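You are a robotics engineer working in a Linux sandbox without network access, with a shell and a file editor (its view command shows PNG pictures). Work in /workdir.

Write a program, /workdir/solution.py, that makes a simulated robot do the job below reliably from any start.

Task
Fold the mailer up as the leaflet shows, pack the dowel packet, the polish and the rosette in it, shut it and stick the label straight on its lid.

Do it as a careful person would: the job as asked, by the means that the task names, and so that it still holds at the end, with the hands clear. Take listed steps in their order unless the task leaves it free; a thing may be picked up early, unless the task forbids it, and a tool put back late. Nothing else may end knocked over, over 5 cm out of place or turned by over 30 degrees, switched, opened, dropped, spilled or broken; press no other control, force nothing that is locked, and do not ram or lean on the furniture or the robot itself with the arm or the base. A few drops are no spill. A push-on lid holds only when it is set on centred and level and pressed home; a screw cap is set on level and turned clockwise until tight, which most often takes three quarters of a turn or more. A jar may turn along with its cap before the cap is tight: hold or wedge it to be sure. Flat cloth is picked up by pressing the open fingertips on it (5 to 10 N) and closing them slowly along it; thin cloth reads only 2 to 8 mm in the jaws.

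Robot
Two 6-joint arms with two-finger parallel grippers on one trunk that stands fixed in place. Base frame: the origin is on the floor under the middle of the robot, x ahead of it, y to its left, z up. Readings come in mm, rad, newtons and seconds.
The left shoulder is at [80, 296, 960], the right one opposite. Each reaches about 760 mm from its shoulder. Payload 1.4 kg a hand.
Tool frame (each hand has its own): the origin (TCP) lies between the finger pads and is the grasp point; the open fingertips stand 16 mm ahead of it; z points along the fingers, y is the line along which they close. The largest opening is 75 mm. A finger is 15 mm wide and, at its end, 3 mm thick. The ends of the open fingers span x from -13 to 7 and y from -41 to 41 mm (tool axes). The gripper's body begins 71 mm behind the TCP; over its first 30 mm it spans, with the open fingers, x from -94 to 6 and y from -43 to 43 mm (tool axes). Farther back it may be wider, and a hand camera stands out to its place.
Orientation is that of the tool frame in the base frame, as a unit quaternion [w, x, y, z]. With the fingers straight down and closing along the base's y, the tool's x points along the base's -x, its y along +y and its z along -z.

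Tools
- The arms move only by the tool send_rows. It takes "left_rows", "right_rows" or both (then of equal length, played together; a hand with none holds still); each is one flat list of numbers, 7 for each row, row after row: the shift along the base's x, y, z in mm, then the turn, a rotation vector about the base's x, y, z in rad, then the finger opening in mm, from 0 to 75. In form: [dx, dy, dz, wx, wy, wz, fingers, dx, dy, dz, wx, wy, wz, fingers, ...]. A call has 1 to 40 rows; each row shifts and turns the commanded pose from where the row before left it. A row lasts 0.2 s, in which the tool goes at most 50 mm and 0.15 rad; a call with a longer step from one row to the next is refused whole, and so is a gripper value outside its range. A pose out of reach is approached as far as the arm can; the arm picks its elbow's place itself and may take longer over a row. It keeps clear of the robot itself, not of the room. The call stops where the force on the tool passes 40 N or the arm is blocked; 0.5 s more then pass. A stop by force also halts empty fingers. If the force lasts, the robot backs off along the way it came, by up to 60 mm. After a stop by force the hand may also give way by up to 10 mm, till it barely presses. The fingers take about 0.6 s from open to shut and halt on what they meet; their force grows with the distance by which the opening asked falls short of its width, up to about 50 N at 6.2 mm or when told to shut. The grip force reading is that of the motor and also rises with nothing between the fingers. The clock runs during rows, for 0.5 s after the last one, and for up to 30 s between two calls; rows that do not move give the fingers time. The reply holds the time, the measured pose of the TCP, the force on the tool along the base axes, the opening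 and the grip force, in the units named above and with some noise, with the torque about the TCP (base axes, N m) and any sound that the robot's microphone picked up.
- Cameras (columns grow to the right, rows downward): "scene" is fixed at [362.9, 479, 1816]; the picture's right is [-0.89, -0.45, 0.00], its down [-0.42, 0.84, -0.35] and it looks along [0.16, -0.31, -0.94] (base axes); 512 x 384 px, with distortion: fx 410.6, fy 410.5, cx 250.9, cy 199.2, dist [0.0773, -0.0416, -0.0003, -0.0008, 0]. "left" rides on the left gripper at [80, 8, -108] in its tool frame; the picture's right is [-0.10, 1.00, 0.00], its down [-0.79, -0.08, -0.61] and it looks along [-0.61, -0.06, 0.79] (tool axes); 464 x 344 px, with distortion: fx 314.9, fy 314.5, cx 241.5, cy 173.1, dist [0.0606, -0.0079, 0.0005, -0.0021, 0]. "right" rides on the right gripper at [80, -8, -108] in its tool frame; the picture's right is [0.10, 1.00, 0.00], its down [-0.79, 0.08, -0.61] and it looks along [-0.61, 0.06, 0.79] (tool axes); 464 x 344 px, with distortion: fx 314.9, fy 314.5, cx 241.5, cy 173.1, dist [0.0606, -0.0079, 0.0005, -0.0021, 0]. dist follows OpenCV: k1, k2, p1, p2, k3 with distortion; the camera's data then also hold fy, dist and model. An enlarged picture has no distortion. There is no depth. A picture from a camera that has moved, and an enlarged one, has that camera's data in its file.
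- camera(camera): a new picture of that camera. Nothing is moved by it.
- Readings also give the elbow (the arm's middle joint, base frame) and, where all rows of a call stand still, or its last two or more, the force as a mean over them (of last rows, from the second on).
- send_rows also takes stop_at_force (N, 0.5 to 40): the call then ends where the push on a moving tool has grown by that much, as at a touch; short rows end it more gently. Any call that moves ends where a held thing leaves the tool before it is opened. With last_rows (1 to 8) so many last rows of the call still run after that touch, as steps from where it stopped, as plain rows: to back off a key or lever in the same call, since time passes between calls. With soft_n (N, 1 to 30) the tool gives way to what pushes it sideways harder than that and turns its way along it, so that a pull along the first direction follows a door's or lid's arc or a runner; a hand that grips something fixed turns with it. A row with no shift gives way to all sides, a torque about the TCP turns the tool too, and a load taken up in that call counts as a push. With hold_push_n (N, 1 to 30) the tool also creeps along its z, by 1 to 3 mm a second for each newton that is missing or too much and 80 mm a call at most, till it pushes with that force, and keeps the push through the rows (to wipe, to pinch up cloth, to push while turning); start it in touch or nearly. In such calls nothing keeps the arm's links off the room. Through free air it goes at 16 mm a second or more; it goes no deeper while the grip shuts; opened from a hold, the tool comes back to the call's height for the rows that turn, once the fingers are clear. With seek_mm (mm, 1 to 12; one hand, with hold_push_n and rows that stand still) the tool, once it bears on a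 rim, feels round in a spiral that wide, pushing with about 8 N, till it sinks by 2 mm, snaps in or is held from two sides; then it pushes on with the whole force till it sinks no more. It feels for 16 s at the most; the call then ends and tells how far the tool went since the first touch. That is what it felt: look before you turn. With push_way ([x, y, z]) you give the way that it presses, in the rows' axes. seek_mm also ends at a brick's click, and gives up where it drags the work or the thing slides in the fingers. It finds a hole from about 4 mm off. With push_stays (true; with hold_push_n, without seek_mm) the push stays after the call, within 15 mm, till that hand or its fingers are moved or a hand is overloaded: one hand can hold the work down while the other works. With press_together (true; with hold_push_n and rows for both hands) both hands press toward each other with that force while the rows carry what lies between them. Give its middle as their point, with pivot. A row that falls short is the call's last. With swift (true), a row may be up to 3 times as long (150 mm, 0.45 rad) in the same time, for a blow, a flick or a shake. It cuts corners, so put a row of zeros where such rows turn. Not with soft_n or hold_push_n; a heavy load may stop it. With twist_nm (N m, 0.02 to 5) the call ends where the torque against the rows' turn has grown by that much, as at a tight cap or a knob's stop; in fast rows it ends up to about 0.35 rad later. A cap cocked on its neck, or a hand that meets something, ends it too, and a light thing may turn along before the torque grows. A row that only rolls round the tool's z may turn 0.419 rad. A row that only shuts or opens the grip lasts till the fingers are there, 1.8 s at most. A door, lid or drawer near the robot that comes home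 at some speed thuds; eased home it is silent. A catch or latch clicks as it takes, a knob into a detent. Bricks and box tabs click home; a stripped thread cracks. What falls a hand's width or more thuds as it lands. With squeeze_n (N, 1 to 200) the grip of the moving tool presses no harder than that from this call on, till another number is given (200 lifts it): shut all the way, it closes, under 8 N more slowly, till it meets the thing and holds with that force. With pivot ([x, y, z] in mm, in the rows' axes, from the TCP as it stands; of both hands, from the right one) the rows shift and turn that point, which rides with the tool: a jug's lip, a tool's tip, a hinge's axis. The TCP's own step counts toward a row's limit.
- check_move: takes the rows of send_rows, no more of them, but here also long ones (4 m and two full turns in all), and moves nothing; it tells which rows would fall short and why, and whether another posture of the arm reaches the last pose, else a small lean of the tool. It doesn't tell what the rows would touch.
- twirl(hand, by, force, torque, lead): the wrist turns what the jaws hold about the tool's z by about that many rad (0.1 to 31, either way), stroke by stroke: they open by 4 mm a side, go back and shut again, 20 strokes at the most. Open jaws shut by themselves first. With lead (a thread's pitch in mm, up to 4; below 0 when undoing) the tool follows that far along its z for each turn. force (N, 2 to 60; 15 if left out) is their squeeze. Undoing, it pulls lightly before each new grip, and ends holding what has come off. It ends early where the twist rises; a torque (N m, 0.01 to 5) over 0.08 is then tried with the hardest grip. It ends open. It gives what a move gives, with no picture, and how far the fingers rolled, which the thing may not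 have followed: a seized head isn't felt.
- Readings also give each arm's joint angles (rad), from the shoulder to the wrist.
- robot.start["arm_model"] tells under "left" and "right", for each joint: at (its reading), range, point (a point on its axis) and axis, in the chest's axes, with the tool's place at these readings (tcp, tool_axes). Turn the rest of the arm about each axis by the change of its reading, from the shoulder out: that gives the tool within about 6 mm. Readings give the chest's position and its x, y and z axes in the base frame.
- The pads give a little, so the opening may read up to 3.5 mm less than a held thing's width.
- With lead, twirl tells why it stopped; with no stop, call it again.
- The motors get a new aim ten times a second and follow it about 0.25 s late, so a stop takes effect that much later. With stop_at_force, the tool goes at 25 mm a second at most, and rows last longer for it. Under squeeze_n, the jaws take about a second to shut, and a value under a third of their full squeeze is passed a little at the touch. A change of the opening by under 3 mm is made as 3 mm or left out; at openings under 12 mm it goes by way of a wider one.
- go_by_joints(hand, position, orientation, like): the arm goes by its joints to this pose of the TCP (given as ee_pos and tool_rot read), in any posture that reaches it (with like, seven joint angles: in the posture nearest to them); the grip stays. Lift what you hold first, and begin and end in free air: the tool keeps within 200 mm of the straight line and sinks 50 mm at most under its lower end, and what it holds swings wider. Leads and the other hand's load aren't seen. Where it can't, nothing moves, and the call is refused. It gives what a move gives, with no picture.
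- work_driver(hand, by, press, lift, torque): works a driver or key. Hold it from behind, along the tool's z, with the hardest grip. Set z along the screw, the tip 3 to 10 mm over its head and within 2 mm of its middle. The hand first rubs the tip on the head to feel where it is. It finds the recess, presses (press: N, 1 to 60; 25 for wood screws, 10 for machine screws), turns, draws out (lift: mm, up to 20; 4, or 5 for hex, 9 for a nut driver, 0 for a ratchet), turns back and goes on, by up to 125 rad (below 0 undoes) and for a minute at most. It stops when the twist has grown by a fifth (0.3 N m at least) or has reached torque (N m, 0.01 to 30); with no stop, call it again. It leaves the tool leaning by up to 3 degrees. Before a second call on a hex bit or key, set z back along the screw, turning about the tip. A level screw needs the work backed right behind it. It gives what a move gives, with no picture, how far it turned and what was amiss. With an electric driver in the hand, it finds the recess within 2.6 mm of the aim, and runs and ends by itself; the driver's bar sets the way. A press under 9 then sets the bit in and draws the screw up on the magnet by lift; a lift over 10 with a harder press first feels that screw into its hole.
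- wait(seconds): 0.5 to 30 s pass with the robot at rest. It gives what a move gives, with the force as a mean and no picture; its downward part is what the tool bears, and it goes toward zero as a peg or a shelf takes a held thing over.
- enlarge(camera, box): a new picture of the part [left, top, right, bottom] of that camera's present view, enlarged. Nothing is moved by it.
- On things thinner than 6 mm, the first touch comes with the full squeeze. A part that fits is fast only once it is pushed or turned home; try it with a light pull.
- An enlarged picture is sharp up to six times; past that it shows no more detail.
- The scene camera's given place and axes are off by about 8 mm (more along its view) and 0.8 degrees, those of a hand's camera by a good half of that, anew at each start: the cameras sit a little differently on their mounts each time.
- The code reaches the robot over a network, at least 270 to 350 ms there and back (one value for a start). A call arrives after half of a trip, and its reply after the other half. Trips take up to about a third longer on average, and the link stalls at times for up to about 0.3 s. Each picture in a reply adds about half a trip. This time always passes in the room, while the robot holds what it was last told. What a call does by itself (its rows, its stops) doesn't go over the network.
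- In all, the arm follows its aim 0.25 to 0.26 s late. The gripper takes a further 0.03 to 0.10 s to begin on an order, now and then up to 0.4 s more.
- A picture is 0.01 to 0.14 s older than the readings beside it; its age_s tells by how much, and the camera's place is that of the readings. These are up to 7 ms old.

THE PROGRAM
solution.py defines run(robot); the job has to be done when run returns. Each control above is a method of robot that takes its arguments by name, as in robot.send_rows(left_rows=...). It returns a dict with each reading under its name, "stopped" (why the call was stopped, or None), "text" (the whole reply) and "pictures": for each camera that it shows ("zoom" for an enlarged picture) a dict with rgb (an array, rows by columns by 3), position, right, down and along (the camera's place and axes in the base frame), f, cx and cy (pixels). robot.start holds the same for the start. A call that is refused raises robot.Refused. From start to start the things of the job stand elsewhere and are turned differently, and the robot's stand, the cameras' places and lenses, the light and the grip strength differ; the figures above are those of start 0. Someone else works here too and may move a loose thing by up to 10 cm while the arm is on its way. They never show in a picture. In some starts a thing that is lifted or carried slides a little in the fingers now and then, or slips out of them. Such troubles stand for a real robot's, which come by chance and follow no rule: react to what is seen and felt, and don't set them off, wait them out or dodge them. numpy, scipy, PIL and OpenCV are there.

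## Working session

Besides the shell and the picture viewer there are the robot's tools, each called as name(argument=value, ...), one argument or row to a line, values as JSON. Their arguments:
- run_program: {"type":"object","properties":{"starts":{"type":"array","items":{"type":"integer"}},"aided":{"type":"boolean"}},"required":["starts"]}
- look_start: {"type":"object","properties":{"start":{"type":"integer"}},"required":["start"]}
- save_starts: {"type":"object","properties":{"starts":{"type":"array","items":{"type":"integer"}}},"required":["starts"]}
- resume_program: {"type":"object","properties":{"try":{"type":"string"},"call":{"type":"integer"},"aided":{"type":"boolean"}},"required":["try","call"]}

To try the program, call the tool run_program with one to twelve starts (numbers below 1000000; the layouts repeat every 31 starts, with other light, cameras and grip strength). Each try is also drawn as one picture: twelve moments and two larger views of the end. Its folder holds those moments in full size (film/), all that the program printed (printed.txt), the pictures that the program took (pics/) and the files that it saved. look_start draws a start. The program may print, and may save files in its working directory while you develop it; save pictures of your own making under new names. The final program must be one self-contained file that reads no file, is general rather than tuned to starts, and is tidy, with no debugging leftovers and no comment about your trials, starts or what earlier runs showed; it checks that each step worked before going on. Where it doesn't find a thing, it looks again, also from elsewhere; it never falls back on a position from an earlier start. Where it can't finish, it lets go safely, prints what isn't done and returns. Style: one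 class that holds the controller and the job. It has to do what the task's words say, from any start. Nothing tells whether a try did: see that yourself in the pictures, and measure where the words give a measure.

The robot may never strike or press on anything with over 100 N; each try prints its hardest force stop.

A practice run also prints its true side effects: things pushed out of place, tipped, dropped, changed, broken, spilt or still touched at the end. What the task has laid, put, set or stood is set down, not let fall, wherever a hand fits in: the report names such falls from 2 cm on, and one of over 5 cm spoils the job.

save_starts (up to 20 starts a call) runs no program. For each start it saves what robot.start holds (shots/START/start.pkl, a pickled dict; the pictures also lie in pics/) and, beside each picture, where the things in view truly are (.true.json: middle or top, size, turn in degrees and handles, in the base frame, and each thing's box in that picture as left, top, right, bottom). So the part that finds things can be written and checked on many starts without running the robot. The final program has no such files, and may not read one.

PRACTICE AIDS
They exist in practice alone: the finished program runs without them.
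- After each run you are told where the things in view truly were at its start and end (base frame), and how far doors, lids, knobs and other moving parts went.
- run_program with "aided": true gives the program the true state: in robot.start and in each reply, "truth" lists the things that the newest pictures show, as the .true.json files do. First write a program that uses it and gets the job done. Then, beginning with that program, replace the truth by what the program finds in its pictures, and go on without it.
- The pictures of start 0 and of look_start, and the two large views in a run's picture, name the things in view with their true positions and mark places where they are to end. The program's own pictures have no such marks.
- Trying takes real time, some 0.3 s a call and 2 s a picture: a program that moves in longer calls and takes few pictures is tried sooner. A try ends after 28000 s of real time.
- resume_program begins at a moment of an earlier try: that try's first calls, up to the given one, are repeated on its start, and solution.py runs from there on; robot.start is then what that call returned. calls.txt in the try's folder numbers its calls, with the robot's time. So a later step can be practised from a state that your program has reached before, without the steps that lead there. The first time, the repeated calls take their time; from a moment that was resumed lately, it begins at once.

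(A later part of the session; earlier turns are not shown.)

run_program(
  starts=[31,32,33,34,35,38,43,44,47,48,50,56],
  aided=true,
)

```text
start 31: the program ran to its end; ended at 1213 s after 357 calls; force stops 0; side effects: none; picture: runs/095_start31/film.png
truly, at the start (base frame, mm): mailer middle [441.0, 272.0, 741.0], turned -89.0 degrees; dowel packet middle [528.0, -150.0, 750.0], turned -178.0 degrees; mailer inside top [445.0, 272.0, 743.0], turned -89.0 degrees; polish middle [403.0, -51.0, 749.0], turned 80.0 degrees; rosette middle [433.0, -177.0, 749.0], turned 154.0 degrees; label middle [571.0, 46.0, 815.0], turned -120.0 degrees; mailer right front ear middle [367.0, 158.0, 741.0], turned to -0.0 degrees (shut 90.0, open 0.0); mailer front wall middle [364.0, 270.0, 741.0], turned to 0.0 degrees (shut 90.0, open 0.0); mailer right outer wall middle [443.0, 152.0, 741.0], turned to -0.0 degrees (shut 90.0, open 0.0); mailer right wall top middle [444.0, 122.0, 741.0], turned to 0.0 degrees (shut 90.0, open 0.0); mailer right inner wall middle [444.0, 93.0, 741.0], turned to 0.0 degrees (shut 90.0, open 0.0); mailer right back ear middle [520.0, 161.0, 741.0], turned to 0.0 degrees (shut 90.0, open 0.0); mailer left front ear middle [363.0, 383.0, 741.0], turned to -0.0 degrees (shut 90.0, open 0.0); mailer back wall middle [520.0, 273.0, 741.0], turned to -0.0 degrees (shut 90.0, open 0.0); mailer left outer wall middle [440.0, 392.0, 741.0], turned to -0.0 degrees (shut 90.0, open 0.0); mailer left wall top middle [439.0, 421.0, 741.0], turned to -0.0 degrees (shut 90.0, open 0.0)
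truly, at the end (base frame, mm): mailer middle [421.0, 195.0, 742.0], turned -78.0 degrees; dowel packet middle [528.0, -150.0, 750.0], turned -178.0 degrees; mailer inside top [425.0, 196.0, 743.0], turned -78.0 degrees; polish middle [403.0, -51.0, 749.0], turned 80.0 degrees; rosette middle [433.0, -177.0, 749.0], turned 154.0 degrees; label middle [571.0, 46.0, 815.0], turned -120.0 degrees; mailer front wall middle [345.0, 180.0, 742.0], turned to 1.2 degrees (shut 90.0, open 0.0); mailer left front ear middle [324.0, 290.0, 742.0], turned to -0.0 degrees (shut 90.0, open 0.0); mailer right front ear middle [369.0, 70.0, 742.0], turned to 0.0 degrees (shut 90.0, open 0.0); mailer left outer wall middle [397.0, 313.0, 742.0], turned to 0.0 degrees (shut 90.0, open 0.0); mailer left wall top middle [391.0, 342.0, 742.0], turned to -0.0 degrees (shut 90.0, open 0.0); mailer right outer wall middle [445.0, 78.0, 742.0], turned to 0.0 degrees (shut 90.0, open 0.0); mailer left inner wall middle [385.0, 371.0, 742.0], turned to -0.0 degrees (shut 90.0, open 0.0); mailer back wall middle [498.0, 211.0, 742.0], turned to 0.3 degrees (shut 90.0, open 0.0); mailer left back ear middle [474.0, 321.0, 742.0], turned to 0.0 degrees (shut 90.0, open 0.0); mailer right wall top middle [451.0, 48.0, 742.0], turned to -0.0 degrees (shut 90.0, open 0.0)
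truly, parts that move: mailer right front ear turns from 90 (shut) to 0 (open) degrees: -0 at the start, -0 to -0 on the way, 0 at the end; mailer front wall turns from 90 (shut) to 0 (open) degrees: 0 at the start, 0 to 7.4 on the way, 1.2 at the end; mailer right outer wall turns from 90 (shut) to 0 (open) degrees: -0 at the start, -0 to -0 on the way, 0 at the end; mailer right wall top turns from 90 (shut) to 0 (open) degrees: 0 at the start, 0 to 0 on the way, -0 at the end; mailer right inner wall turns from 90 (shut) to 0 (open) degrees: 0 at the start, 0 to 0 on the way, -0 at the end; mailer right back ear turns from 90 (shut) to 0 (open) degrees: 0 at the start, 0 to 0 on the way, 0 at the end; mailer left front ear turns from 90 (shut) to 0 (open) degrees: -0 at the start, -0 to -0 on the way, -0 at the end; mailer back wall turns from 90 (shut) to 0 (open) degrees: -0 at the start, -0 to 0.9 on the way, 0.3 at the end

start 32: the program ran to its end; ended at 2421 s after 560 calls; force stops 0; side effects: none; picture: runs/095_start32/film.png
truly, at the start (base frame, mm): mailer middle [379.0, 299.0, 741.0], turned -122.0 degrees; dowel packet middle [489.0, -181.0, 750.0], turned 116.0 degrees; mailer inside top [382.0, 297.0, 743.0], turned -122.0 degrees; polish middle [289.0, 29.0, 749.0], turned 120.0 degrees; rosette middle [411.0, 48.0, 749.0], turned 44.0 degrees; label middle [530.0, -8.0, 815.0], turned -70.0 degrees; mailer right front ear middle [255.0, 244.0, 741.0], turned to -0.0 degrees (shut 90.0, open 0.0); mailer front wall middle [313.0, 340.0, 741.0], turned to 0.0 degrees (shut 90.0, open 0.0); mailer right outer wall middle [316.0, 197.0, 741.0], turned to -0.0 degrees (shut 90.0, open 0.0); mailer right wall top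 middle [300.0, 172.0, 741.0], turned to -0.0 degrees (shut 90.0, open 0.0); mailer right inner wall middle [285.0, 147.0, 741.0], turned to 0.0 degrees (shut 90.0, open 0.0); mailer right back ear middle [385.0, 164.0, 741.0], turned to 0.0 degrees (shut 90.0, open 0.0); mailer back wall middle [445.0, 258.0, 741.0], turned to -0.0 degrees (shut 90.0, open 0.0); mailer left front ear middle [373.0, 435.0, 741.0], turned to -0.0 degrees (shut 90.0, open 0.0); mailer left outer wall middle [442.0, 401.0, 741.0], turned to -0.0 degrees (shut 90.0, open 0.0); mailer right lid wing middle [458.0, 132.0, 741.0], turned to 0.0 degrees (shut 90.0, open 0.0)
truly, at the end (base frame, mm): mailer middle [317.0, 194.0, 741.0], turned -102.0 degrees; dowel packet middle [489.0, -181.0, 750.0], turned 116.0 degrees; mailer inside top [321.0, 193.0, 743.0], turned -102.0 degrees; polish middle [270.0, -29.0, 749.0], turned 116.0 degrees; rosette middle [389.0, 28.0, 749.0], turned 53.0 degrees; label middle [530.0, -8.0, 815.0], turned -70.0 degrees; mailer left outer wall middle [342.0, 312.0, 742.0], turned to 0.0 degrees (shut 90.0, open 0.0); mailer left wall top middle [348.0, 341.0, 742.0], turned to 0.1 degrees (shut 90.0, open 0.0); mailer left back ear middle [415.0, 288.0, 742.0], turned to 0.0 degrees (shut 90.0, open 0.0); mailer left inner wall middle [354.0, 369.0, 742.0], turned to 0.0 degrees (shut 90.0, open 0.0); mailer left front ear middle [266.0, 320.0, 748.0], turned to -0.0 degrees (shut 90.0, open 0.0); mailer back wall middle [393.0, 178.0, 741.0], turned to -0.0 degrees (shut 90.0, open 0.0); mailer front wall middle [242.0, 210.0, 748.0], turned to 14.3 degrees (shut 90.0, open 0.0); mailer left lid wing middle [490.0, 261.0, 742.0], turned to 0.0 degrees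 (shut 90.0, open 0.0); mailer lid middle [468.0, 162.0, 742.0], turned to 0.0 degrees (shut 90.0, open 0.0); mailer right outer wall middle [292.0, 77.0, 741.0], turned to -0.0 degrees (shut 90.0, open 0.0)
truly, parts that move: mailer right front ear turns from 90 (shut) to 0 (open) degrees: -0 at the start, -0 to -0 on the way, 0 at the end; mailer front wall turns from 90 (shut) to 0 (open) degrees: 0 at the start, 0 to 34.8 on the way, 14.3 at the end; mailer right outer wall turns from 90 (shut) to 0 (open) degrees: -0 at the start, -0 to -0 on the way, -0 at the end; mailer right wall top turns from 90 (shut) to 0 (open) degrees: -0 at the start, -0 to -0 on the way, 0 at the end; mailer right inner wall turns from 90 (shut) to 0 (open) degrees: 0 at the start, 0 to 0 on the way, -0 at the end; mailer right back ear turns from 90 (shut) to 0 (open) degrees: 0 at the start, 0 to 0 on the way, 0 at the end; mailer back wall turns from 90 (shut) to 0 (open) degrees: -0 at the start, -0 to -0 on the way, -0 at the end; mailer left front ear turns from 90 (shut) to 0 (open) degrees: -0 at the start, -0 to -0 on the way, -0 at the end

start 33: the program ran to its end; ended at 526 s after 166 calls; force stops 0; side effects: none; picture: runs/095_start33/film.png
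truly, at the start (base frame, mm): mailer middle [449.0, 173.0, 741.0], turned 31.0 degrees; dowel packet middle [486.0, -127.0, 750.0], turned 36.0 degrees; mailer inside top [447.0, 177.0, 743.0], turned 31.0 degrees; polish middle [577.0, -267.0, 749.0], turned -97.0 degrees; rosette middle [497.0, -211.0, 749.0], turned 157.0 degrees; label middle [596.0, -130.0, 815.0], turned -75.0 degrees; mailer left wall top middle [321.0, 96.0, 741.0], turned to -0.0 degrees (shut 90.0, open 0.0); mailer left inner wall middle [296.0, 81.0, 741.0], turned to -0.0 degrees (shut 90.0, open 0.0); mailer left outer wall middle [347.0, 111.0, 741.0], turned to -0.0 degrees (shut 90.0, open 0.0); mailer left front ear middle [393.0, 50.0, 741.0], turned to -0.0 degrees (shut 90.0, open 0.0); mailer left back ear middle [314.0, 181.0, 741.0], turned to 0.0 degrees (shut 90.0, open 0.0); mailer front wall middle [490.0, 107.0, 741.0], turned to 0.0 degrees (shut 90.0, open 0.0); mailer left lid wing middle [282.0, 254.0, 741.0], turned to 0.0 degrees (shut 90.0, open 0.0); mailer back wall middle [409.0, 240.0, 741.0], turned to -0.0 degrees (shut 90.0, open 0.0); mailer lid middle [369.0, 305.0, 741.0], turned to -0.0 degrees (shut 90.0, open 0.0); mailer right front ear middle [585.0, 166.0, 741.0], turned to -0.0 degrees (shut 90.0, open 0.0)
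truly, at the end (base frame, mm): mailer middle [439.0, 187.0, 741.0], turned 34.0 degrees; dowel packet middle [486.0, -127.0, 750.0], turned 36.0 degrees; mailer inside top [437.0, 191.0, 743.0], turned 34.0 degrees; polish middle [577.0, -267.0, 749.0], turned -97.0 degrees; rosette middle [497.0, -211.0, 749.0], turned 157.0 degrees; label middle [596.0, -130.0, 815.0], turned -75.0 degrees; mailer left front ear middle [389.0, 61.0, 742.0], turned to 0.0 degrees (shut 90.0, open 0.0); mailer front wall middle [482.0, 123.0, 742.0], turned to 0.1 degrees (shut 90.0, open 0.0); label feeder middle [637.0, -119.0, 777.0], turned -75.0 degrees; mailer left outer wall middle [339.0, 120.0, 742.0], turned to 0.1 degrees (shut 90.0, open 0.0); mailer left wall top middle [315.0, 103.0, 742.0], turned to -0.0 degrees (shut 90.0, open 0.0); mailer right front ear middle [575.0, 187.0, 742.0], turned to 0.0 degrees (shut 90.0, open 0.0); mailer left inner wall middle [291.0, 87.0, 742.0], turned to -0.0 degrees (shut 90.0, open 0.0); mailer right outer wall middle [538.0, 255.0, 742.0], turned to 0.2 degrees (shut 90.0, open 0.0); mailer left back ear middle [303.0, 188.0, 742.0], turned to 0.0 degrees (shut 90.0, open 0.0); mailer tuck flap middle [311.0, 375.0, 742.0], turned to 0.0 degrees (shut 90.0, open 0.0)
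truly, parts that move: mailer left wall top turns from 90 (shut) to 0 (open) degrees: -0 at the start, -0 to -0 on the way, -0 at the end; mailer left inner wall turns from 90 (shut) to 0 (open) degrees: -0 at the start, -0 to -0 on the way, -0 at the end; mailer left outer wall turns from 90 (shut) to 0 (open) degrees: -0 at the start, -0 to 0.1 on the way, 0.1 at the end; mailer left front ear turns from 90 (shut) to 0 (open) degrees: -0 at the start, -0 to -0 on the way, 0 at the end; mailer left back ear turns from 90 (shut) to 0 (open) degrees: 0 at the start, 0 to 0 on the way, 0 at the end; mailer front wall turns from 90 (shut) to 0 (open) degrees: 0 at the start, 0 to 0.4 on the way, 0.1 at the end; mailer left lid wing turns from 90 (shut) to 0 (open) degrees: 0 at the start, 0 to 0 on the way, 0 at the end; mailer back wall turns from 90 (shut) to 0 (open) degrees: -0 at the start, -0 to 0.2 on the way, 0 at the end

start 34: the program ran to its end; ended at 2360 s after 671 calls; force stops 0; side effects: none; picture: runs/095_start34/film.png
truly, at the start (base frame, mm): mailer middle [510.0, 268.0, 741.0], turned -115.0 degrees; dowel packet middle [416.0, -77.0, 750.0], turned 24.0 degrees; mailer inside top [514.0, 266.0, 743.0], turned -115.0 degrees; polish middle [312.0, -64.0, 749.0], turned 60.0 degrees; rosette middle [365.0, -210.0, 749.0], turned 78.0 degrees; label middle [520.0, 20.0, 815.0], turned -115.0 degrees; mailer right front ear middle [393.0, 199.0, 741.0], turned to -0.0 degrees (shut 90.0, open 0.0); mailer front wall middle [440.0, 301.0, 741.0], turned to 0.0 degrees (shut 90.0, open 0.0); mailer right outer wall middle [459.0, 159.0, 741.0], turned to -0.0 degrees (shut 90.0, open 0.0); mailer right wall top middle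 [446.0, 132.0, 741.0], turned to -0.0 degrees (shut 90.0, open 0.0); mailer right inner wall middle [434.0, 106.0, 741.0], turned to 0.0 degrees (shut 90.0, open 0.0); mailer left front ear middle [489.0, 402.0, 741.0], turned to -0.0 degrees (shut 90.0, open 0.0); mailer right back ear middle [531.0, 134.0, 741.0], turned to 0.0 degrees (shut 90.0, open 0.0); mailer back wall middle [581.0, 235.0, 741.0], turned to -0.0 degrees (shut 90.0, open 0.0); mailer left outer wall middle [561.0, 376.0, 741.0], turned to -0.0 degrees (shut 90.0, open 0.0); mailer left wall top middle [574.0, 403.0, 741.0], turned to -0.0 degrees (shut 90.0, open 0.0)
truly, at the end (base frame, mm): mailer middle [321.0, 174.0, 742.0], turned -30.0 degrees; dowel packet middle [416.0, -77.0, 750.0], turned 24.0 degrees; mailer inside top [323.0, 177.0, 743.0], turned -30.0 degrees; polish middle [312.0, -64.0, 749.0], turned 60.0 degrees; rosette middle [365.0, -210.0, 749.0], turned 78.0 degrees; label middle [520.0, 20.0, 815.0], turned -115.0 degrees; mailer left lid wing middle [311.0, 359.0, 742.0], turned to 0.0 degrees (shut 90.0, open 0.0); mailer left back ear middle [262.0, 296.0, 742.0], turned to 0.1 degrees (shut 90.0, open 0.0); mailer left inner wall middle [166.0, 263.0, 742.0], turned to -0.0 degrees (shut 90.0, open 0.0); mailer left wall top middle [191.0, 249.0, 742.0], turned to 0.0 degrees (shut 90.0, open 0.0); hinge packet middle [455.0, 685.0, 749.0], turned -98.0 degrees; mailer left outer wall middle [217.0, 234.0, 742.0], turned to 0.0 degrees (shut 90.0, open 0.0); mailer tuck flap middle [435.0, 371.0, 742.0], turned to -0.0 degrees (shut 90.0, open 0.0); mailer lid middle [398.0, 308.0, 742.0], turned to -0.0 degrees (shut 90.0, open 0.0); glide packet middle [508.0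, 611.0, 750.0], turned -101.0 degrees; mailer back wall middle [360.0, 241.0, 742.0], turned to -0.0 degrees (shut 90.0, open 0.0)
truly, parts that move: mailer right front ear turns from 90 (shut) to 0 (open) degrees: -0 at the start, -0 to -0 on the way, 0 at the end; mailer front wall turns from 90 (shut) to 0 (open) degrees: 0 at the start, 0 to 0 on the way, 0 at the end; mailer right outer wall turns from 90 (shut) to 0 (open) degrees: -0 at the start, -0 to -0 on the way, 0 at the end; mailer right wall top turns from 90 (shut) to 0 (open) degrees: -0 at the start, -0 to -0 on the way, -0 at the end; mailer right inner wall turns from 90 (shut) to 0 (open) degrees: 0 at the start, 0 to 0 on the way, -0 at the end; mailer left front ear turns from 90 (shut) to 0 (open) degrees: -0 at the start, -0 to -0 on the way, 0 at the end; mailer right back ear turns from 90 (shut) to 0 (open) degrees: 0 at the start, 0 to 0 on the way, 0 at the end; mailer back wall turns from 90 (shut) to 0 (open) degrees: -0 at the start, -0 to -0 on the way, -0 at the end

start 35: the program ran to its end; ended at 617 s after 178 calls; force stops 0; side effects: none; picture: runs/095_start35/film.png
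truly, at the start (base frame, mm): mailer middle [358.0, 164.0, 741.0], turned -81.0 degrees; dowel packet middle [423.0, -262.0, 750.0], turned -123.0 degrees; mailer inside top [362.0, 164.0, 743.0], turned -81.0 degrees; polish middle [312.0, -166.0, 749.0], turned 142.0 degrees; rosette middle [521.0, -19.0, 749.0], turned 99.0 degrees; label middle [533.0, -146.0, 815.0], turned -72.0 degrees; mailer front wall middle [281.0, 152.0, 741.0], turned to 0.0 degrees (shut 90.0, open 0.0); mailer right front ear middle [299.0, 41.0, 741.0], turned to -0.0 degrees (shut 90.0, open 0.0); mailer right outer wall middle [376.0, 45.0, 741.0], turned to -0.0 degrees (shut 90.0, open 0.0); mailer right wall top middle [380.0, 16.0, 741.0], turned to -0.0 degrees (shut 90.0, open 0.0); mailer back wall middle [435.0, 175.0, 741.0], turned to -0.0 degrees (shut 90.0, open 0.0); mailer right inner wall middle [385.0, -13.0, 741.0], turned to 0.0 degrees (shut 90.0, open 0.0); mailer right back ear middle [450.0, 64.0, 741.0], turned to 0.0 degrees (shut 90.0, open 0.0); mailer left front ear middle [265.0, 263.0, 741.0], turned to -0.0 degrees (shut 90.0, open 0.0); mailer left outer wall middle [340.0, 282.0, 741.0], turned to -0.0 degrees (shut 90.0, open 0.0); mailer left wall top middle [335.0, 312.0, 741.0], turned to -0.0 degrees (shut 90.0, open 0.0)
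truly, at the end (base frame, mm): mailer middle [341.0, 159.0, 742.0], turned -157.0 degrees; dowel packet middle [423.0, -262.0, 750.0], turned -123.0 degrees; mailer inside top [342.0, 155.0, 743.0], turned -157.0 degrees; polish middle [312.0, -166.0, 749.0], turned 142.0 degrees; rosette middle [527.0, -24.0, 749.0], turned 107.0 degrees; label middle [533.0, -146.0, 815.0], turned -72.0 degrees; mailer front wall middle [310.0, 230.0, 742.0], turned to 0.2 degrees (shut 90.0, open 0.0); mailer left front ear middle [413.0, 274.0, 742.0], turned to 1.3 degrees (shut 90.0, open 0.0); mailer left outer wall middle [451.0, 207.0, 742.0], turned to 0.3 degrees (shut 90.0, open 0.0); mailer right front ear middle [207.0, 185.0, 742.0], turned to -0.1 degrees (shut 90.0, open 0.0); mailer left wall top middle [478.0, 218.0, 742.0], turned to 0.6 degrees (shut 90.0, open 0.0); mailer left inner wall middle [505.0, 230.0, 743.0], turned to 0.4 degrees (shut 90.0, open 0.0); glide packet middle [500.0, 440.0, 750.0], turned -86.0 degrees; mailer right outer wall middle [230.0, 112.0, 742.0], turned to -0.0 degrees (shut 90.0, open 0.0); mailer back wall middle [372.0, 87.0, 742.0], turned to -0.1 degrees (shut 90.0, open 0.0); mailer left back ear middle [474.0, 133.0, 742.0], turned to 0.6 degrees (shut 90.0, open 0.0)
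truly, parts that move: mailer front wall turns from 90 (shut) to 0 (open) degrees: 0 at the start, 0 to 0.2 on the way, 0.2 at the end; mailer right front ear turns from 90 (shut) to 0 (open) degrees: -0 at the start, -0.1 to -0 on the way, -0.1 at the end; mailer right outer wall turns from 90 (shut) to 0 (open) degrees: -0 at the start, -0 to 0.1 on the way, -0 at the end; mailer right wall top turns from 90 (shut) to 0 (open) degrees: -0 at the start, -0 to -0 on the way, -0 at the end; mailer back wall turns from 90 (shut) to 0 (open) degrees: -0 at the start, -0.1 to -0 on the way, -0.1 at the end; mailer right inner wall turns from 90 (shut) to 0 (open) degrees: 0 at the start, 0 to 0 on the way, -0 at the end; mailer right back ear turns from 90 (shut) to 0 (open) degrees: 0 at the start, 0 to 0.1 on the way, 0.1 at the end; mailer left front ear turns from 90 (shut) to 0 (open) degrees: -0 at the start, -0 to 1.3 on the way, 1.3 at the end

start 38: the program ran to its end; ended at 2407 s after 691 calls; force stops 0; side effects: sp glides was pushed out of place; picture: runs/095_start38/film.png
truly, at the start (base frame, mm): mailer middle [377.0, 279.0, 741.0], turned -87.0 degrees; dowel packet middle [465.0, -73.0, 750.0], turned -103.0 degrees; mailer inside top [381.0, 279.0, 743.0], turned -87.0 degrees; polish middle [536.0, -162.0, 749.0], turned 150.0 degrees; rosette middle [645.0, -182.0, 749.0], turned -112.0 degrees; label middle [571.0, 14.0, 815.0], turned -123.0 degrees; mailer right front ear middle [306.0, 163.0, 741.0], turned to -0.0 degrees (shut 90.0, open 0.0); mailer right outer wall middle [383.0, 159.0, 741.0], turned to -0.0 degrees (shut 90.0, open 0.0); mailer front wall middle [300.0, 275.0, 741.0], turned to -0.0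 degrees (shut 90.0, open 0.0); mailer right wall top middle [384.0, 129.0, 741.0], turned to 0.0 degrees (shut 90.0, open 0.0); mailer right inner wall middle [386.0, 100.0, 741.0], turned to 0.0 degrees (shut 90.0, open 0.0); mailer right back ear middle [459.0, 170.0, 741.0], turned to 0.0 degrees (shut 90.0, open 0.0); mailer back wall middle [456.0, 282.0, 741.0], turned to -0.0 degrees (shut 90.0, open 0.0); mailer left front ear middle [296.0, 388.0, 741.0], turned to -0.0 degrees (shut 90.0, open 0.0); mailer left outer wall middle [372.0, 399.0, 741.0], turned to -0.0 degrees (shut 90.0, open 0.0); mailer right lid wing middle [537.0, 185.0, 741.0], turned to 0.0 degrees (shut 90.0, open 0.0)
truly, at the end (base frame, mm): mailer middle [339.0, 416.0, 742.0], turned -115.0 degrees; dowel packet middle [465.0, -73.0, 750.0], turned -103.0 degrees; mailer inside top [343.0, 414.0, 743.0], turned -115.0 degrees; polish middle [536.0, -162.0, 749.0], turned 150.0 degrees; rosette middle [645.0, -182.0, 749.0], turned -112.0 degrees; label middle [571.0, 14.0, 815.0], turned -123.0 degrees; mailer front wall middle [269.0, 449.0, 744.0], turned to 6.4 degrees (shut 90.0, open 0.0); mailer left front ear middle [318.0, 550.0, 744.0], turned to -0.0 degrees (shut 90.0, open 0.0); mailer right front ear middle [223.0, 347.0, 744.0], turned to -0.0 degrees (shut 90.0, open 0.0); mailer left outer wall middle [390.0, 525.0, 742.0], turned to 0.0 degrees (shut 90.0, open 0.0); mailer left wall top middle [403.0, 552.0, 742.0], turned to -0.0 degrees (shut 90.0, open 0.0); mailer left inner wall middle [415.0, 578.0, 742.0], turned to -0.0 degrees (shut 90.0, open 0.0); mailer right outer wall middle [289.0, 307.0, 742.0], turned to 0.0 degrees (shut 90.0, open 0.0); mailer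 right wall top middle [276.0, 280.0, 742.0], turned to -0.0 degrees (shut 90.0, open 0.0); mailer back wall middle [410.0, 383.0, 742.0], turned to -0.0 degrees (shut 90.0, open 0.0); mailer left back ear middle [456.0, 485.0, 742.0], turned to 0.2 degrees (shut 90.0, open 0.0)
truly, parts that move: mailer right front ear turns from 90 (shut) to 0 (open) degrees: -0 at the start, -0 to -0 on the way, -0 at the end; mailer right outer wall turns from 90 (shut) to 0 (open) degrees: -0 at the start, -0 to -0 on the way, 0 at the end; mailer front wall turns from 90 (shut) to 0 (open) degrees: -0 at the start, -0 to 18.7 on the way, 6.4 at the end; mailer right wall top turns from 90 (shut) to 0 (open) degrees: 0 at the start, 0 to 0 on the way, -0 at the end; mailer right inner wall turns from 90 (shut) to 0 (open) degrees: 0 at the start, 0 to 0 on the way, -0 at the end; mailer right back ear turns from 90 (shut) to 0 (open) degrees: 0 at the start, 0 to 0 on the way, -0 at the end; mailer back wall turns from 90 (shut) to 0 (open) degrees: -0 at the start, -0 to -0 on the way, -0 at the end; mailer left front ear turns from 90 (shut) to 0 (open) degrees: -0 at the start, -0 to -0 on the way, -0 at the end

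start 43: the program ran to its end; ended at 957 s after 273 calls; force stops 0; side effects: none; picture: runs/095_start43/film.png
truly, at the start (base frame, mm): mailer middle [434.0, 270.0, 741.0], turned -122.0 degrees; dowel packet middle [520.0, -202.0, 750.0], turned -15.0 degrees; mailer inside top [437.0, 268.0, 743.0], turned -122.0 degrees; polish middle [445.0, -51.0, 749.0], turned 147.0 degrees; rosette middle [403.0, -236.0, 749.0], turned -21.0 degrees; label middle [590.0, -43.0, 815.0], turned -66.0 degrees; mailer right inner wall middle [340.0, 118.0, 741.0], turned to 0.0 degrees (shut 90.0, open 0.0); mailer right wall top middle [355.0, 143.0, 741.0], turned to -0.0 degrees (shut 90.0, open 0.0); mailer right outer wall middle [371.0, 168.0, 741.0], turned to -0.0 degrees (shut 90.0, open 0.0); mailer right front ear middle [310.0, 215.0, 741.0], turned to -0.0 degrees (shut 90.0, open 0.0); mailer right back ear middle [440.0, 135.0, 741.0], turned to 0.0 degrees (shut 90.0, open 0.0); mailer front wall middle [368.0, 311.0, 741.0], turned to 0.0 degrees (shut 90.0, open 0.0); mailer right lid wing middle [513.0, 103.0, 741.0], turned to 0.0 degrees (shut 90.0, open 0.0); mailer back wall middle [501.0, 229.0, 741.0], turned to -0.0 degrees (shut 90.0, open 0.0); mailer lid middle [566.0, 189.0, 741.0], turned to -0.0 degrees (shut 90.0, open 0.0); mailer left front ear middle [428.0, 406.0, 741.0], turned to -0.0 degrees (shut 90.0, open 0.0)
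truly, at the end (base frame, mm): mailer middle [393.0, 180.0, 742.0], turned -62.0 degrees; dowel packet middle [520.0, -202.0, 750.0], turned -15.0 degrees; mailer inside top [396.0, 182.0, 743.0], turned -62.0 degrees; polish middle [445.0, -51.0, 749.0], turned 147.0 degrees; rosette middle [403.0, -236.0, 749.0], turned -21.0 degrees; label middle [590.0, -43.0, 815.0], turned -66.0 degrees; mailer front wall middle [324.0, 143.0, 742.0], turned to 2.1 degrees (shut 90.0, open 0.0); mailer left front ear middle [272.0, 243.0, 742.0], turned to -0.0 degrees (shut 90.0, open 0.0); mailer right front ear middle [378.0, 45.0, 742.0], turned to 0.0 degrees (shut 90.0, open 0.0); mailer left outer wall middle [336.0, 286.0, 742.0], turned to 0.0 degrees (shut 90.0, open 0.0); mailer left wall top middle [322.0, 312.0, 742.0], turned to -0.0 degrees (shut 90.0, open 0.0); mailer right outer wall middle [449.0, 74.0, 742.0], turned to 0.0 degrees (shut 90.0, open 0.0); mailer left inner wall middle [309.0, 338.0, 742.0], turned to 0.0 degrees (shut 90.0, open 0.0); mailer back wall middle [462.0, 217.0, 742.0], turned to 0.0 degrees (shut 90.0, open 0.0); mailer right wall top middle [463.0, 48.0, 742.0], turned to 0.1 degrees (shut 90.0, open 0.0); mailer left back ear middle [407.0, 315.0, 742.0], turned to 0.2 degrees (shut 90.0, open 0.0)
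truly, parts that move: mailer right inner wall turns from 90 (shut) to 0 (open) degrees: 0 at the start, 0 to 0.1 on the way, 0.1 at the end; mailer right wall top turns from 90 (shut) to 0 (open) degrees: -0 at the start, -0 to 0.1 on the way, 0.1 at the end; mailer right outer wall turns from 90 (shut) to 0 (open) degrees: -0 at the start, -0 to -0 on the way, 0 at the end; mailer right front ear turns from 90 (shut) to 0 (open) degrees: -0 at the start, -0 to -0 on the way, 0 at the end; mailer right back ear turns from 90 (shut) to 0 (open) degrees: 0 at the start, 0 to 0.1 on the way, 0.1 at the end; mailer front wall turns from 90 (shut) to 0 (open) degrees: 0 at the start, 0 to 16.1 on the way, 2.1 at the end; mailer right lid wing turns from 90 (shut) to 0 (open) degrees: 0 at the start, 0 to 0 on the way, -0 at the end; mailer back wall turns from 90 (shut) to 0 (open) degrees: -0 at the start, -0 to -0 on the way, 0 at the end

start 44: the program ran to its end; ended at 1580 s after 362 calls; force stops 1, the hardest at 40 N; side effects: none; picture: runs/095_start44/film.png
truly, at the start (base frame, mm): mailer middle [466.0, 158.0, 741.0], turned -70.0 degrees; dowel packet middle [433.0, -241.0, 750.0], turned -160.0 degrees; mailer inside top [470.0, 159.0, 743.0], turned -70.0 degrees; polish middle [593.0, -209.0, 749.0], turned 19.0 degrees; rosette middle [488.0, -105.0, 749.0], turned 6.0 degrees; label middle [689.0, 54.0, 815.0], turned -92.0 degrees; mailer left front ear middle [356.0, 237.0, 741.0], turned to -0.0 degrees (shut 90.0, open 0.0); mailer front wall middle [393.0, 131.0, 741.0], turned to 0.0 degrees (shut 90.0, open 0.0); mailer left outer wall middle [425.0, 271.0, 741.0], turned to -0.0 degrees (shut 90.0, open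 0.0); mailer left wall top middle [415.0, 299.0, 741.0], turned to -0.0 degrees (shut 90.0, open 0.0); mailer right front ear middle [432.0, 26.0, 741.0], turned to -0.0 degrees (shut 90.0, open 0.0); mailer left inner wall middle [405.0, 326.0, 741.0], turned to -0.0 degrees (shut 90.0, open 0.0); mailer right outer wall middle [506.0, 45.0, 741.0], turned to -0.0 degrees (shut 90.0, open 0.0); mailer left back ear middle [500.0, 289.0, 741.0], turned to 0.0 degrees (shut 90.0, open 0.0); mailer back wall middle [539.0, 184.0, 741.0], turned to -0.0 degrees (shut 90.0, open 0.0); mailer right wall top middle [516.0, 17.0, 741.0], turned to -0.0 degrees (shut 90.0, open 0.0)
truly, at the end (base frame, mm): mailer middle [491.0, 190.0, 742.0], turned -61.0 degrees; dowel packet middle [433.0, -241.0, 750.0], turned -160.0 degrees; mailer inside top [494.0, 192.0, 743.0], turned -61.0 degrees; polish middle [593.0, -209.0, 749.0], turned 19.0 degrees; rosette middle [488.0, -106.0, 749.0], turned 7.0 degrees; label middle [689.0, 54.0, 815.0], turned -92.0 degrees; mailer left front ear middle [373.0, 252.0, 756.0], turned to -0.0 degrees (shut 90.0, open 0.0); mailer left outer wall middle [432.0, 294.0, 742.0], turned to 0.0 degrees (shut 90.0, open 0.0); mailer left wall top middle [417.0, 320.0, 742.0], turned to -0.0 degrees (shut 90.0, open 0.0); mailer left inner wall middle [403.0, 346.0, 742.0], turned to -0.0 degrees (shut 90.0, open 0.0); mailer front wall middle [427.0, 154.0, 756.0], turned to 34.4 degrees (shut 90.0, open 0.0); mailer left back ear middle [502.0, 325.0, 742.0], turned to 0.0 degrees (shut 90.0, open 0.0); mailer back wall middle [559.0, 228.0, 741.0], turned to 0.0 degrees (shut 90.0, open 0.0); mailer left lid wing middle [576.0, 354.0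, 742.0], turned to 0.0 degrees (shut 90.0, open 0.0); mailer right front ear middle [483.0, 57.0, 756.0], turned to 1.3 degrees (shut 90.0, open 0.0); mailer lid middle [625.0, 266.0, 741.0], turned to -0.0 degrees (shut 90.0, open 0.0)
truly, parts that move: mailer left front ear turns from 90 (shut) to 0 (open) degrees: -0 at the start, -0 to -0 on the way, -0 at the end; mailer front wall turns from 90 (shut) to 0 (open) degrees: 0 at the start, 0 to 65 on the way, 34.4 at the end; mailer left outer wall turns from 90 (shut) to 0 (open) degrees: -0 at the start, -0 to -0 on the way, 0 at the end; mailer left wall top turns from 90 (shut) to 0 (open) degrees: -0 at the start, -0 to -0 on the way, -0 at the end; mailer right front ear turns from 90 (shut) to 0 (open) degrees: -0 at the start, -0 to 1.4 on the way, 1.3 at the end; mailer left inner wall turns from 90 (shut) to 0 (open) degrees: -0 at the start, -0 to -0 on the way, -0 at the end; mailer right outer wall turns from 90 (shut) to 0 (open) degrees: -0 at the start, -0 to -0 on the way, 0 at the end; mailer left back ear turns from 90 (shut) to 0 (open) degrees: 0 at the start, 0 to 0 on the way, 0 at the end

start 47: the program ran to its end; ended at 1132 s after 326 calls; force stops 0; side effects: none; picture: runs/095_start47/film.png
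truly, at the start (base frame, mm): mailer middle [445.0, 209.0, 741.0], turned -136.0 degrees; dowel packet middle [304.0, -257.0, 750.0], turned 88.0 degrees; mailer inside top [448.0, 206.0, 743.0], turned -136.0 degrees; polish middle [306.0, -358.0, 749.0], turned 91.0 degrees; rosette middle [253.0, -99.0, 749.0], turned -52.0 degrees; label middle [340.0, -133.0, 815.0], turned -62.0 degrees; label feeder middle [378.0, -112.0, 777.0], turned -62.0 degrees; mailer right wall top middle [338.0, 104.0, 741.0], turned to -0.0 degrees (shut 90.0, open 0.0); mailer right inner wall middle [318.0, 84.0, 741.0], turned to 0.0 degrees (shut 90.0, open 0.0); mailer right outer wall middle [360.0, 125.0, 741.0], turned to -0.0 degrees (shut 90.0, open 0.0); mailer right front ear middle [312.0, 185.0, 741.0], turned to -0.0 degrees (shut 90.0, open 0.0); mailer right back ear middle [419.0, 76.0, 741.0], turned to 0.0 degrees (shut 90.0, open 0.0); mailer front wall middle [391.0, 265.0, 741.0], turned to 0.0 degrees (shut 90.0, open 0.0); mailer right lid wing middle [482.0, 27.0, 741.0], turned to 0.0 degrees (shut 90.0, open 0.0); mailer back wall middle [500.0, 153.0, 741.0], turned to -0.0 degrees (shut 90.0, open 0.0); mailer lid middle [554.0, 99.0, 741.0], turned to -0.0 degrees (shut 90.0, open 0.0)
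truly, at the end (base frame, mm): mailer middle [422.0, 146.0, 742.0], turned -34.0 degrees; mailer inside top [425.0, 149.0, 743.0], turned -34.0 degrees; polish middle [306.0, -358.0, 749.0], turned 91.0 degrees; rosette middle [253.0, -99.0, 749.0], turned -52.0 degrees; label middle [340.0, -133.0, 815.0], turned -62.0 degrees; mailer front wall middle [379.0, 82.0, 745.0], turned to 7.8 degrees (shut 90.0, open 0.0); mailer left front ear middle [287.0, 146.0, 745.0], turned to 0.1 degrees (shut 90.0, open 0.0); label feeder middle [378.0, -112.0, 777.0], turned -62.0 degrees; mailer right front ear middle [472.0, 19.0, 745.0], turned to 0.1 degrees (shut 90.0, open 0.0); mailer left outer wall middle [323.0, 213.0, 742.0], turned to 0.0 degrees (shut 90.0, open 0.0); mailer left wall top middle [298.0, 230.0, 742.0], turned to -0.0 degrees (shut 90.0, open 0.0); mailer right outer wall middle [522.0, 78.0, 742.0], turned to 0.2 degrees (shut 90.0, open 0.0); mailer left inner wall middle [274.0, 246.0, 742.0], turned to -0.0 degrees (shut 90.0, open 0.0); mailer right wall top middle [546.0, 62.0, 742.0], turned to 0.0 degrees (shut 90.0, open 0.0); mailer back wall middle [466.0, 210.0, 742.0], turned to 0.0 degrees (shut 90.0, open 0.0); mailer left back ear middle [372.0, 272.0, 742.0], turned to 0.3 degrees (shut 90.0, open 0.0)
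truly, parts that move: mailer right wall top turns from 90 (shut) to 0 (open) degrees: -0 at the start, -0 to 0.1 on the way, 0 at the end; mailer right inner wall turns from 90 (shut) to 0 (open) degrees: 0 at the start, 0 to 0 on the way, 0 at the end; mailer right outer wall turns from 90 (shut) to 0 (open) degrees: -0 at the start, -0 to 0.2 on the way, 0.2 at the end; mailer right front ear turns from 90 (shut) to 0 (open) degrees: -0 at the start, -0 to 0.2 on the way, 0.1 at the end; mailer right back ear turns from 90 (shut) to 0 (open) degrees: 0 at the start, 0 to 0 on the way, 0 at the end; mailer front wall turns from 90 (shut) to 0 (open) degrees: 0 at the start, 0 to 25.9 on the way, 7.8 at the end; mailer right lid wing turns from 90 (shut) to 0 (open) degrees: 0 at the start, 0 to 0 on the way, 0 at the end; mailer back wall turns from 90 (shut) to 0 (open) degrees: -0 at the start, -0 to 1.5 on the way, 0 at the end

start 48: the program ran to its end; ended at 795 s after 254 calls; force stops 0; side effects: none; picture: runs/095_start48/film.png
truly, at the start (base frame, mm): mailer middle [521.0, 286.0, 741.0], turned -86.0 degrees; dowel packet middle [459.0, -54.0, 750.0], turned -103.0 degrees; mailer inside top [525.0, 286.0, 743.0], turned -86.0 degrees; polish middle [529.0, -101.0, 749.0], turned -114.0 degrees; rosette middle [648.0, -33.0, 749.0], turned -156.0 degrees; label middle [745.0, -18.0, 815.0], turned -58.0 degrees; mailer right front ear middle [452.0, 169.0, 741.0], turned to -0.0 degrees (shut 90.0, open 0.0); mailer front wall middle [443.0, 281.0, 741.0], turned to 0.0 degrees (shut 90.0, open 0.0); mailer right outer wall middle [529.0, 166.0, 741.0], turned to -0.0 degrees (shut 90.0, open 0.0); mailer right wall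 top middle [531.0, 137.0, 741.0], turned to -0.0 degrees (shut 90.0, open 0.0); mailer right inner wall middle [533.0, 108.0, 741.0], turned to 0.0 degrees (shut 90.0, open 0.0); mailer left front ear middle [437.0, 393.0, 741.0], turned to -0.0 degrees (shut 90.0, open 0.0); mailer right back ear middle [605.0, 179.0, 741.0], turned to 0.0 degrees (shut 90.0, open 0.0); mailer left outer wall middle [512.0, 406.0, 741.0], turned to -0.0 degrees (shut 90.0, open 0.0); mailer back wall middle [599.0, 291.0, 741.0], turned to -0.0 degrees (shut 90.0, open 0.0); mailer left wall top middle [510.0, 436.0, 741.0], turned to -0.0 degrees (shut 90.0, open 0.0)
truly, at the end (base frame, mm): mailer middle [479.0, 199.0, 742.0], turned -80.0 degrees; dowel packet middle [459.0, -54.0, 750.0], turned -103.0 degrees; mailer inside top [483.0, 200.0, 743.0], turned -80.0 degrees; polish middle [529.0, -101.0, 749.0], turned -114.0 degrees; rosette middle [648.0, -33.0, 749.0], turned -156.0 degrees; label middle [745.0, -18.0, 815.0], turned -58.0 degrees; mailer front wall middle [402.0, 186.0, 743.0], turned to 2.9 degrees (shut 90.0, open 0.0); mailer right front ear middle [422.0, 76.0, 743.0], turned to 0.0 degrees (shut 90.0, open 0.0); mailer left front ear middle [384.0, 297.0, 743.0], turned to 0.0 degrees (shut 90.0, open 0.0); mailer right outer wall middle [499.0, 81.0, 742.0], turned to 0.0 degrees (shut 90.0, open 0.0); mailer right wall top middle [504.0, 51.0, 742.0], turned to 0.0 degrees (shut 90.0, open 0.0); mailer left outer wall middle [458.0, 318.0, 742.0], turned to 0.1 degrees (shut 90.0, open 0.0); mailer right inner wall middle [509.0, 23.0, 742.0], turned to -0.0 degrees (shut 90.0, open 0.0); mailer back wall middle [556.0, 212.0, 742.0], turned to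 0.0 degrees (shut 90.0, open 0.0); mailer left wall top middle [453.0, 347.0, 742.0], turned to -0.0 degrees (shut 90.0, open 0.0); mailer right back ear middle [573.0, 101.0, 742.0], turned to 0.0 degrees (shut 90.0, open 0.0)
truly, parts that move: mailer right front ear turns from 90 (shut) to 0 (open) degrees: -0 at the start, -0 to -0 on the way, 0 at the end; mailer front wall turns from 90 (shut) to 0 (open) degrees: 0 at the start, 0 to 16 on the way, 2.9 at the end; mailer right outer wall turns from 90 (shut) to 0 (open) degrees: -0 at the start, -0 to -0 on the way, 0 at the end; mailer right wall top turns from 90 (shut) to 0 (open) degrees: -0 at the start, -0 to -0 on the way, 0 at the end; mailer right inner wall turns from 90 (shut) to 0 (open) degrees: 0 at the start, 0 to 0 on the way, -0 at the end; mailer left front ear turns from 90 (shut) to 0 (open) degrees: -0 at the start, -0 to -0 on the way, 0 at the end; mailer right back ear turns from 90 (shut) to 0 (open) degrees: 0 at the start, 0 to 0 on the way, 0 at the end; mailer left outer wall turns from 90 (shut) to 0 (open) degrees: -0 at the start, -0 to 0.1 on the way, 0.1 at the end

start 50: the program ran to its end; ended at 2568 s after 781 calls; force stops 0; side effects: none; picture: runs/095_start50/film.png
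truly, at the start (base frame, mm): mailer middle [458.0, 162.0, 741.0], turned -101.0 degrees; dowel packet middle [496.0, -379.0, 750.0], turned 12.0 degrees; mailer inside top [462.0, 161.0, 743.0], turned -101.0 degrees; polish middle [410.0, -307.0, 749.0], turned 78.0 degrees; rosette middle [542.0, -204.0, 749.0], turned -162.0 degrees; label middle [528.0, -49.0, 815.0], turned -128.0 degrees; mailer right front ear middle [362.0, 67.0, 741.0], turned to -0.0 degrees (shut 90.0, open 0.0); mailer front wall middle [382.0, 177.0, 741.0], turned to 0.0 degrees (shut 90.0, open 0.0); mailer right outer wall middle [435.0, 44.0, 741.0], turned to -0.0 degrees (shut 90.0, open 0.0); mailer right wall top middle [430.0, 15.0, 741.0], turned to -0.0 degrees (shut 90.0, open 0.0); mailer right inner wall middle [424.0, -13.0, 741.0], turned to 0.0 degrees (shut 90.0, open 0.0); mailer right back ear middle [512.0, 37.0, 741.0], turned to 0.0 degrees (shut 90.0, open 0.0); mailer left front ear middle [404.0, 287.0, 741.0], turned to -0.0 degrees (shut 90.0, open 0.0); mailer back wall middle [535.0, 147.0, 741.0], turned to -0.0 degrees (shut 90.0, open 0.0); mailer left outer wall middle [481.0, 280.0, 741.0], turned to -0.0 degrees (shut 90.0, open 0.0); label feeder middle [562.0, -75.0, 777.0], turned -128.0 degrees
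truly, at the end (base frame, mm): mailer middle [409.0, -31.0, 741.0], turned -102.0 degrees; dowel packet middle [496.0, -379.0, 750.0], turned 12.0 degrees; mailer inside top [412.0, -32.0, 743.0], turned -102.0 degrees; polish middle [410.0, -307.0, 749.0], turned 78.0 degrees; rosette middle [542.0, -204.0, 749.0], turned -162.0 degrees; label middle [528.0, -49.0, 815.0], turned -128.0 degrees; hinge packet middle [505.0, 535.0, 749.0], turned -98.0 degrees; glide packet middle [552.0, 444.0, 750.0], turned -89.0 degrees
truly, parts that move: mailer right front ear turns from 90 (shut) to 0 (open) degrees: -0 at the start, -13.8 to 163 on the way, 89 at the end; mailer front wall turns from 90 (shut) to 0 (open) degrees: 0 at the start, 0 to 143.3 on the way, 77.7 at the end; mailer right outer wall turns from 90 (shut) to 0 (open) degrees: -0 at the start, -1.4 to 93.9 on the way, 24 at the end; mailer right wall top turns from 90 (shut) to 0 (open) degrees: -0 at the start, -1 to 139.2 on the way, 73.3 at the end; mailer right inner wall turns from 90 (shut) to 0 (open) degrees: 0 at the start, -0.8 to 15.9 on the way, 3.2 at the end; mailer right back ear turns from 90 (shut) to 0 (open) degrees: 0 at the start, -27.2 to 168.1 on the way, 90.1 at the end; mailer left front ear turns from 90 (shut) to 0 (open) degrees: -0 at the start, -13.8 to 157.3 on the way, 88.4 at the end; mailer back wall turns from 90 (shut) to 0 (open) degrees: -0 at the start, -0 to 147.7 on the way, 80.4 at the end

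start 56: the program ran to its end; ended at 1542 s after 440 calls; force stops 0; side effects: none; picture: runs/095_start56/film.png
truly, at the start (base frame, mm): mailer middle [488.0, 314.0, 741.0], turned 68.0 degrees; dowel packet middle [350.0, -192.0, 750.0], turned 176.0 degrees; polish middle [409.0, -105.0, 749.0], turned -122.0 degrees; rosette middle [372.0, -21.0, 749.0], turned -79.0 degrees; label middle [558.0, 12.0, 815.0], turned -122.0 degrees; mailer left back ear middle [374.0, 239.0, 741.0], turned to 0.0 degrees (shut 90.0, open 0.0); mailer left lid wing middle [306.0, 279.0, 741.0], turned to 0.0 degrees (shut 90.0, open 0.0); mailer left wall top middle [431.0, 175.0, 741.0], turned to -0.0 degrees (shut 90.0, open 0.0); mailer left outer wall middle [443.0, 203.0, 741.0], turned to -0.0 degrees (shut 90.0, open 0.0); mailer left inner wall middle [420.0, 148.0, 741.0], turned to 0.0 degrees (shut 90.0, open 0.0); mailer back wall middle [415.0, 343.0, 741.0], turned to -0.0 degrees (shut 90.0, open 0.0); mailer lid middle [344.0, 372.0, 741.0], turned to -0.0 degrees (shut 90.0, open 0.0); mailer tuck flap middle [277.0, 399.0, 741.0], turned to -0.0 degrees (shut 90.0, open 0.0); mailer left front ear middle [516.0, 181.0, 741.0], turned to -0.0 degrees (shut 90.0, open 0.0); mailer front wall middle [560.0, 285.0, 741.0], turned to 0.0 degrees (shut 90.0, open 0.0); mailer right lid wing middle [382.0, 466.0, 741.0], turned to 0.0 degrees (shut 90.0, open 0.0)
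truly, at the end (base frame, mm): mailer middle [391.0, 168.0, 741.0], turned 7.0 degrees; mailer inside top [390.0, 172.0, 743.0], turned 7.0 degrees; polish middle [409.0, -105.0, 749.0], turned -122.0 degrees; rosette middle [372.0, -21.0, 749.0], turned -79.0 degrees; label middle [558.0, 12.0, 815.0], turned -122.0 degrees; mailer front wall middle [400.0, 90.0, 742.0], turned to 0.0 degrees (shut 90.0, open 0.0); mailer left front ear middle [288.0, 78.0, 742.0], turned to 0.1 degrees (shut 90.0, open 0.0); mailer right front ear middle [511.0, 105.0, 742.0], turned to 0.0 degrees (shut 90.0, open 0.0); label feeder middle [594.0, -12.0, 777.0], turned -122.0 degrees; mailer left outer wall middle [272.0, 153.0, 742.0], turned to 0.1 degrees (shut 90.0, open 0.0); mailer right outer wall middle [510.0, 182.0, 742.0], turned to 0.1 degrees (shut 90.0, open 0.0); mailer left wall top middle [242.0, 150.0, 742.0], turned to -0.2 degrees (shut 90.0, open 0.0); mailer right wall top middle [539.0, 186.0, 742.0], turned to 0.0 degrees (shut 90.0, open 0.0); mailer left inner wall middle [213.0, 146.0, 741.0], turned to -0.2 degrees (shut 90.0, open 0.0); mailer back wall middle [381.0, 245.0, 742.0], turned to 0.0 degrees (shut 90.0, open 0.0); mailer right inner wall middle [568.0, 189.0, 742.0], turned to 0.0 degrees (shut 90.0, open 0.0)
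truly, parts that move: mailer left back ear turns from 90 (shut) to 0 (open) degrees: 0 at the start, 0 to 0 on the way, 0 at the end; mailer left lid wing turns from 90 (shut) to 0 (open) degrees: 0 at the start, 0 to 0 on the way, 0 at the end; mailer left wall top turns from 90 (shut) to 0 (open) degrees: -0 at the start, -0.2 to -0 on the way, -0.2 at the end; mailer left outer wall turns from 90 (shut) to 0 (open) degrees: -0 at the start, -0.1 to 0.1 on the way, 0.1 at the end; mailer left inner wall turns from 90 (shut) to 0 (open) degrees: 0 at the start, -0.2 to 0 on the way, -0.2 at the end; mailer back wall turns from 90 (shut) to 0 (open) degrees: -0 at the start, -0 to -0 on the way, 0 at the end; mailer lid turns from 90 (shut) to 0 (open) degrees: -0 at the start, -0 to 0.1 on the way, -0 at the end; mailer tuck flap turns from 90 (shut) to 0 (open) degrees: -0 at the start, -0 to -0 on the way, 0 at the end
```

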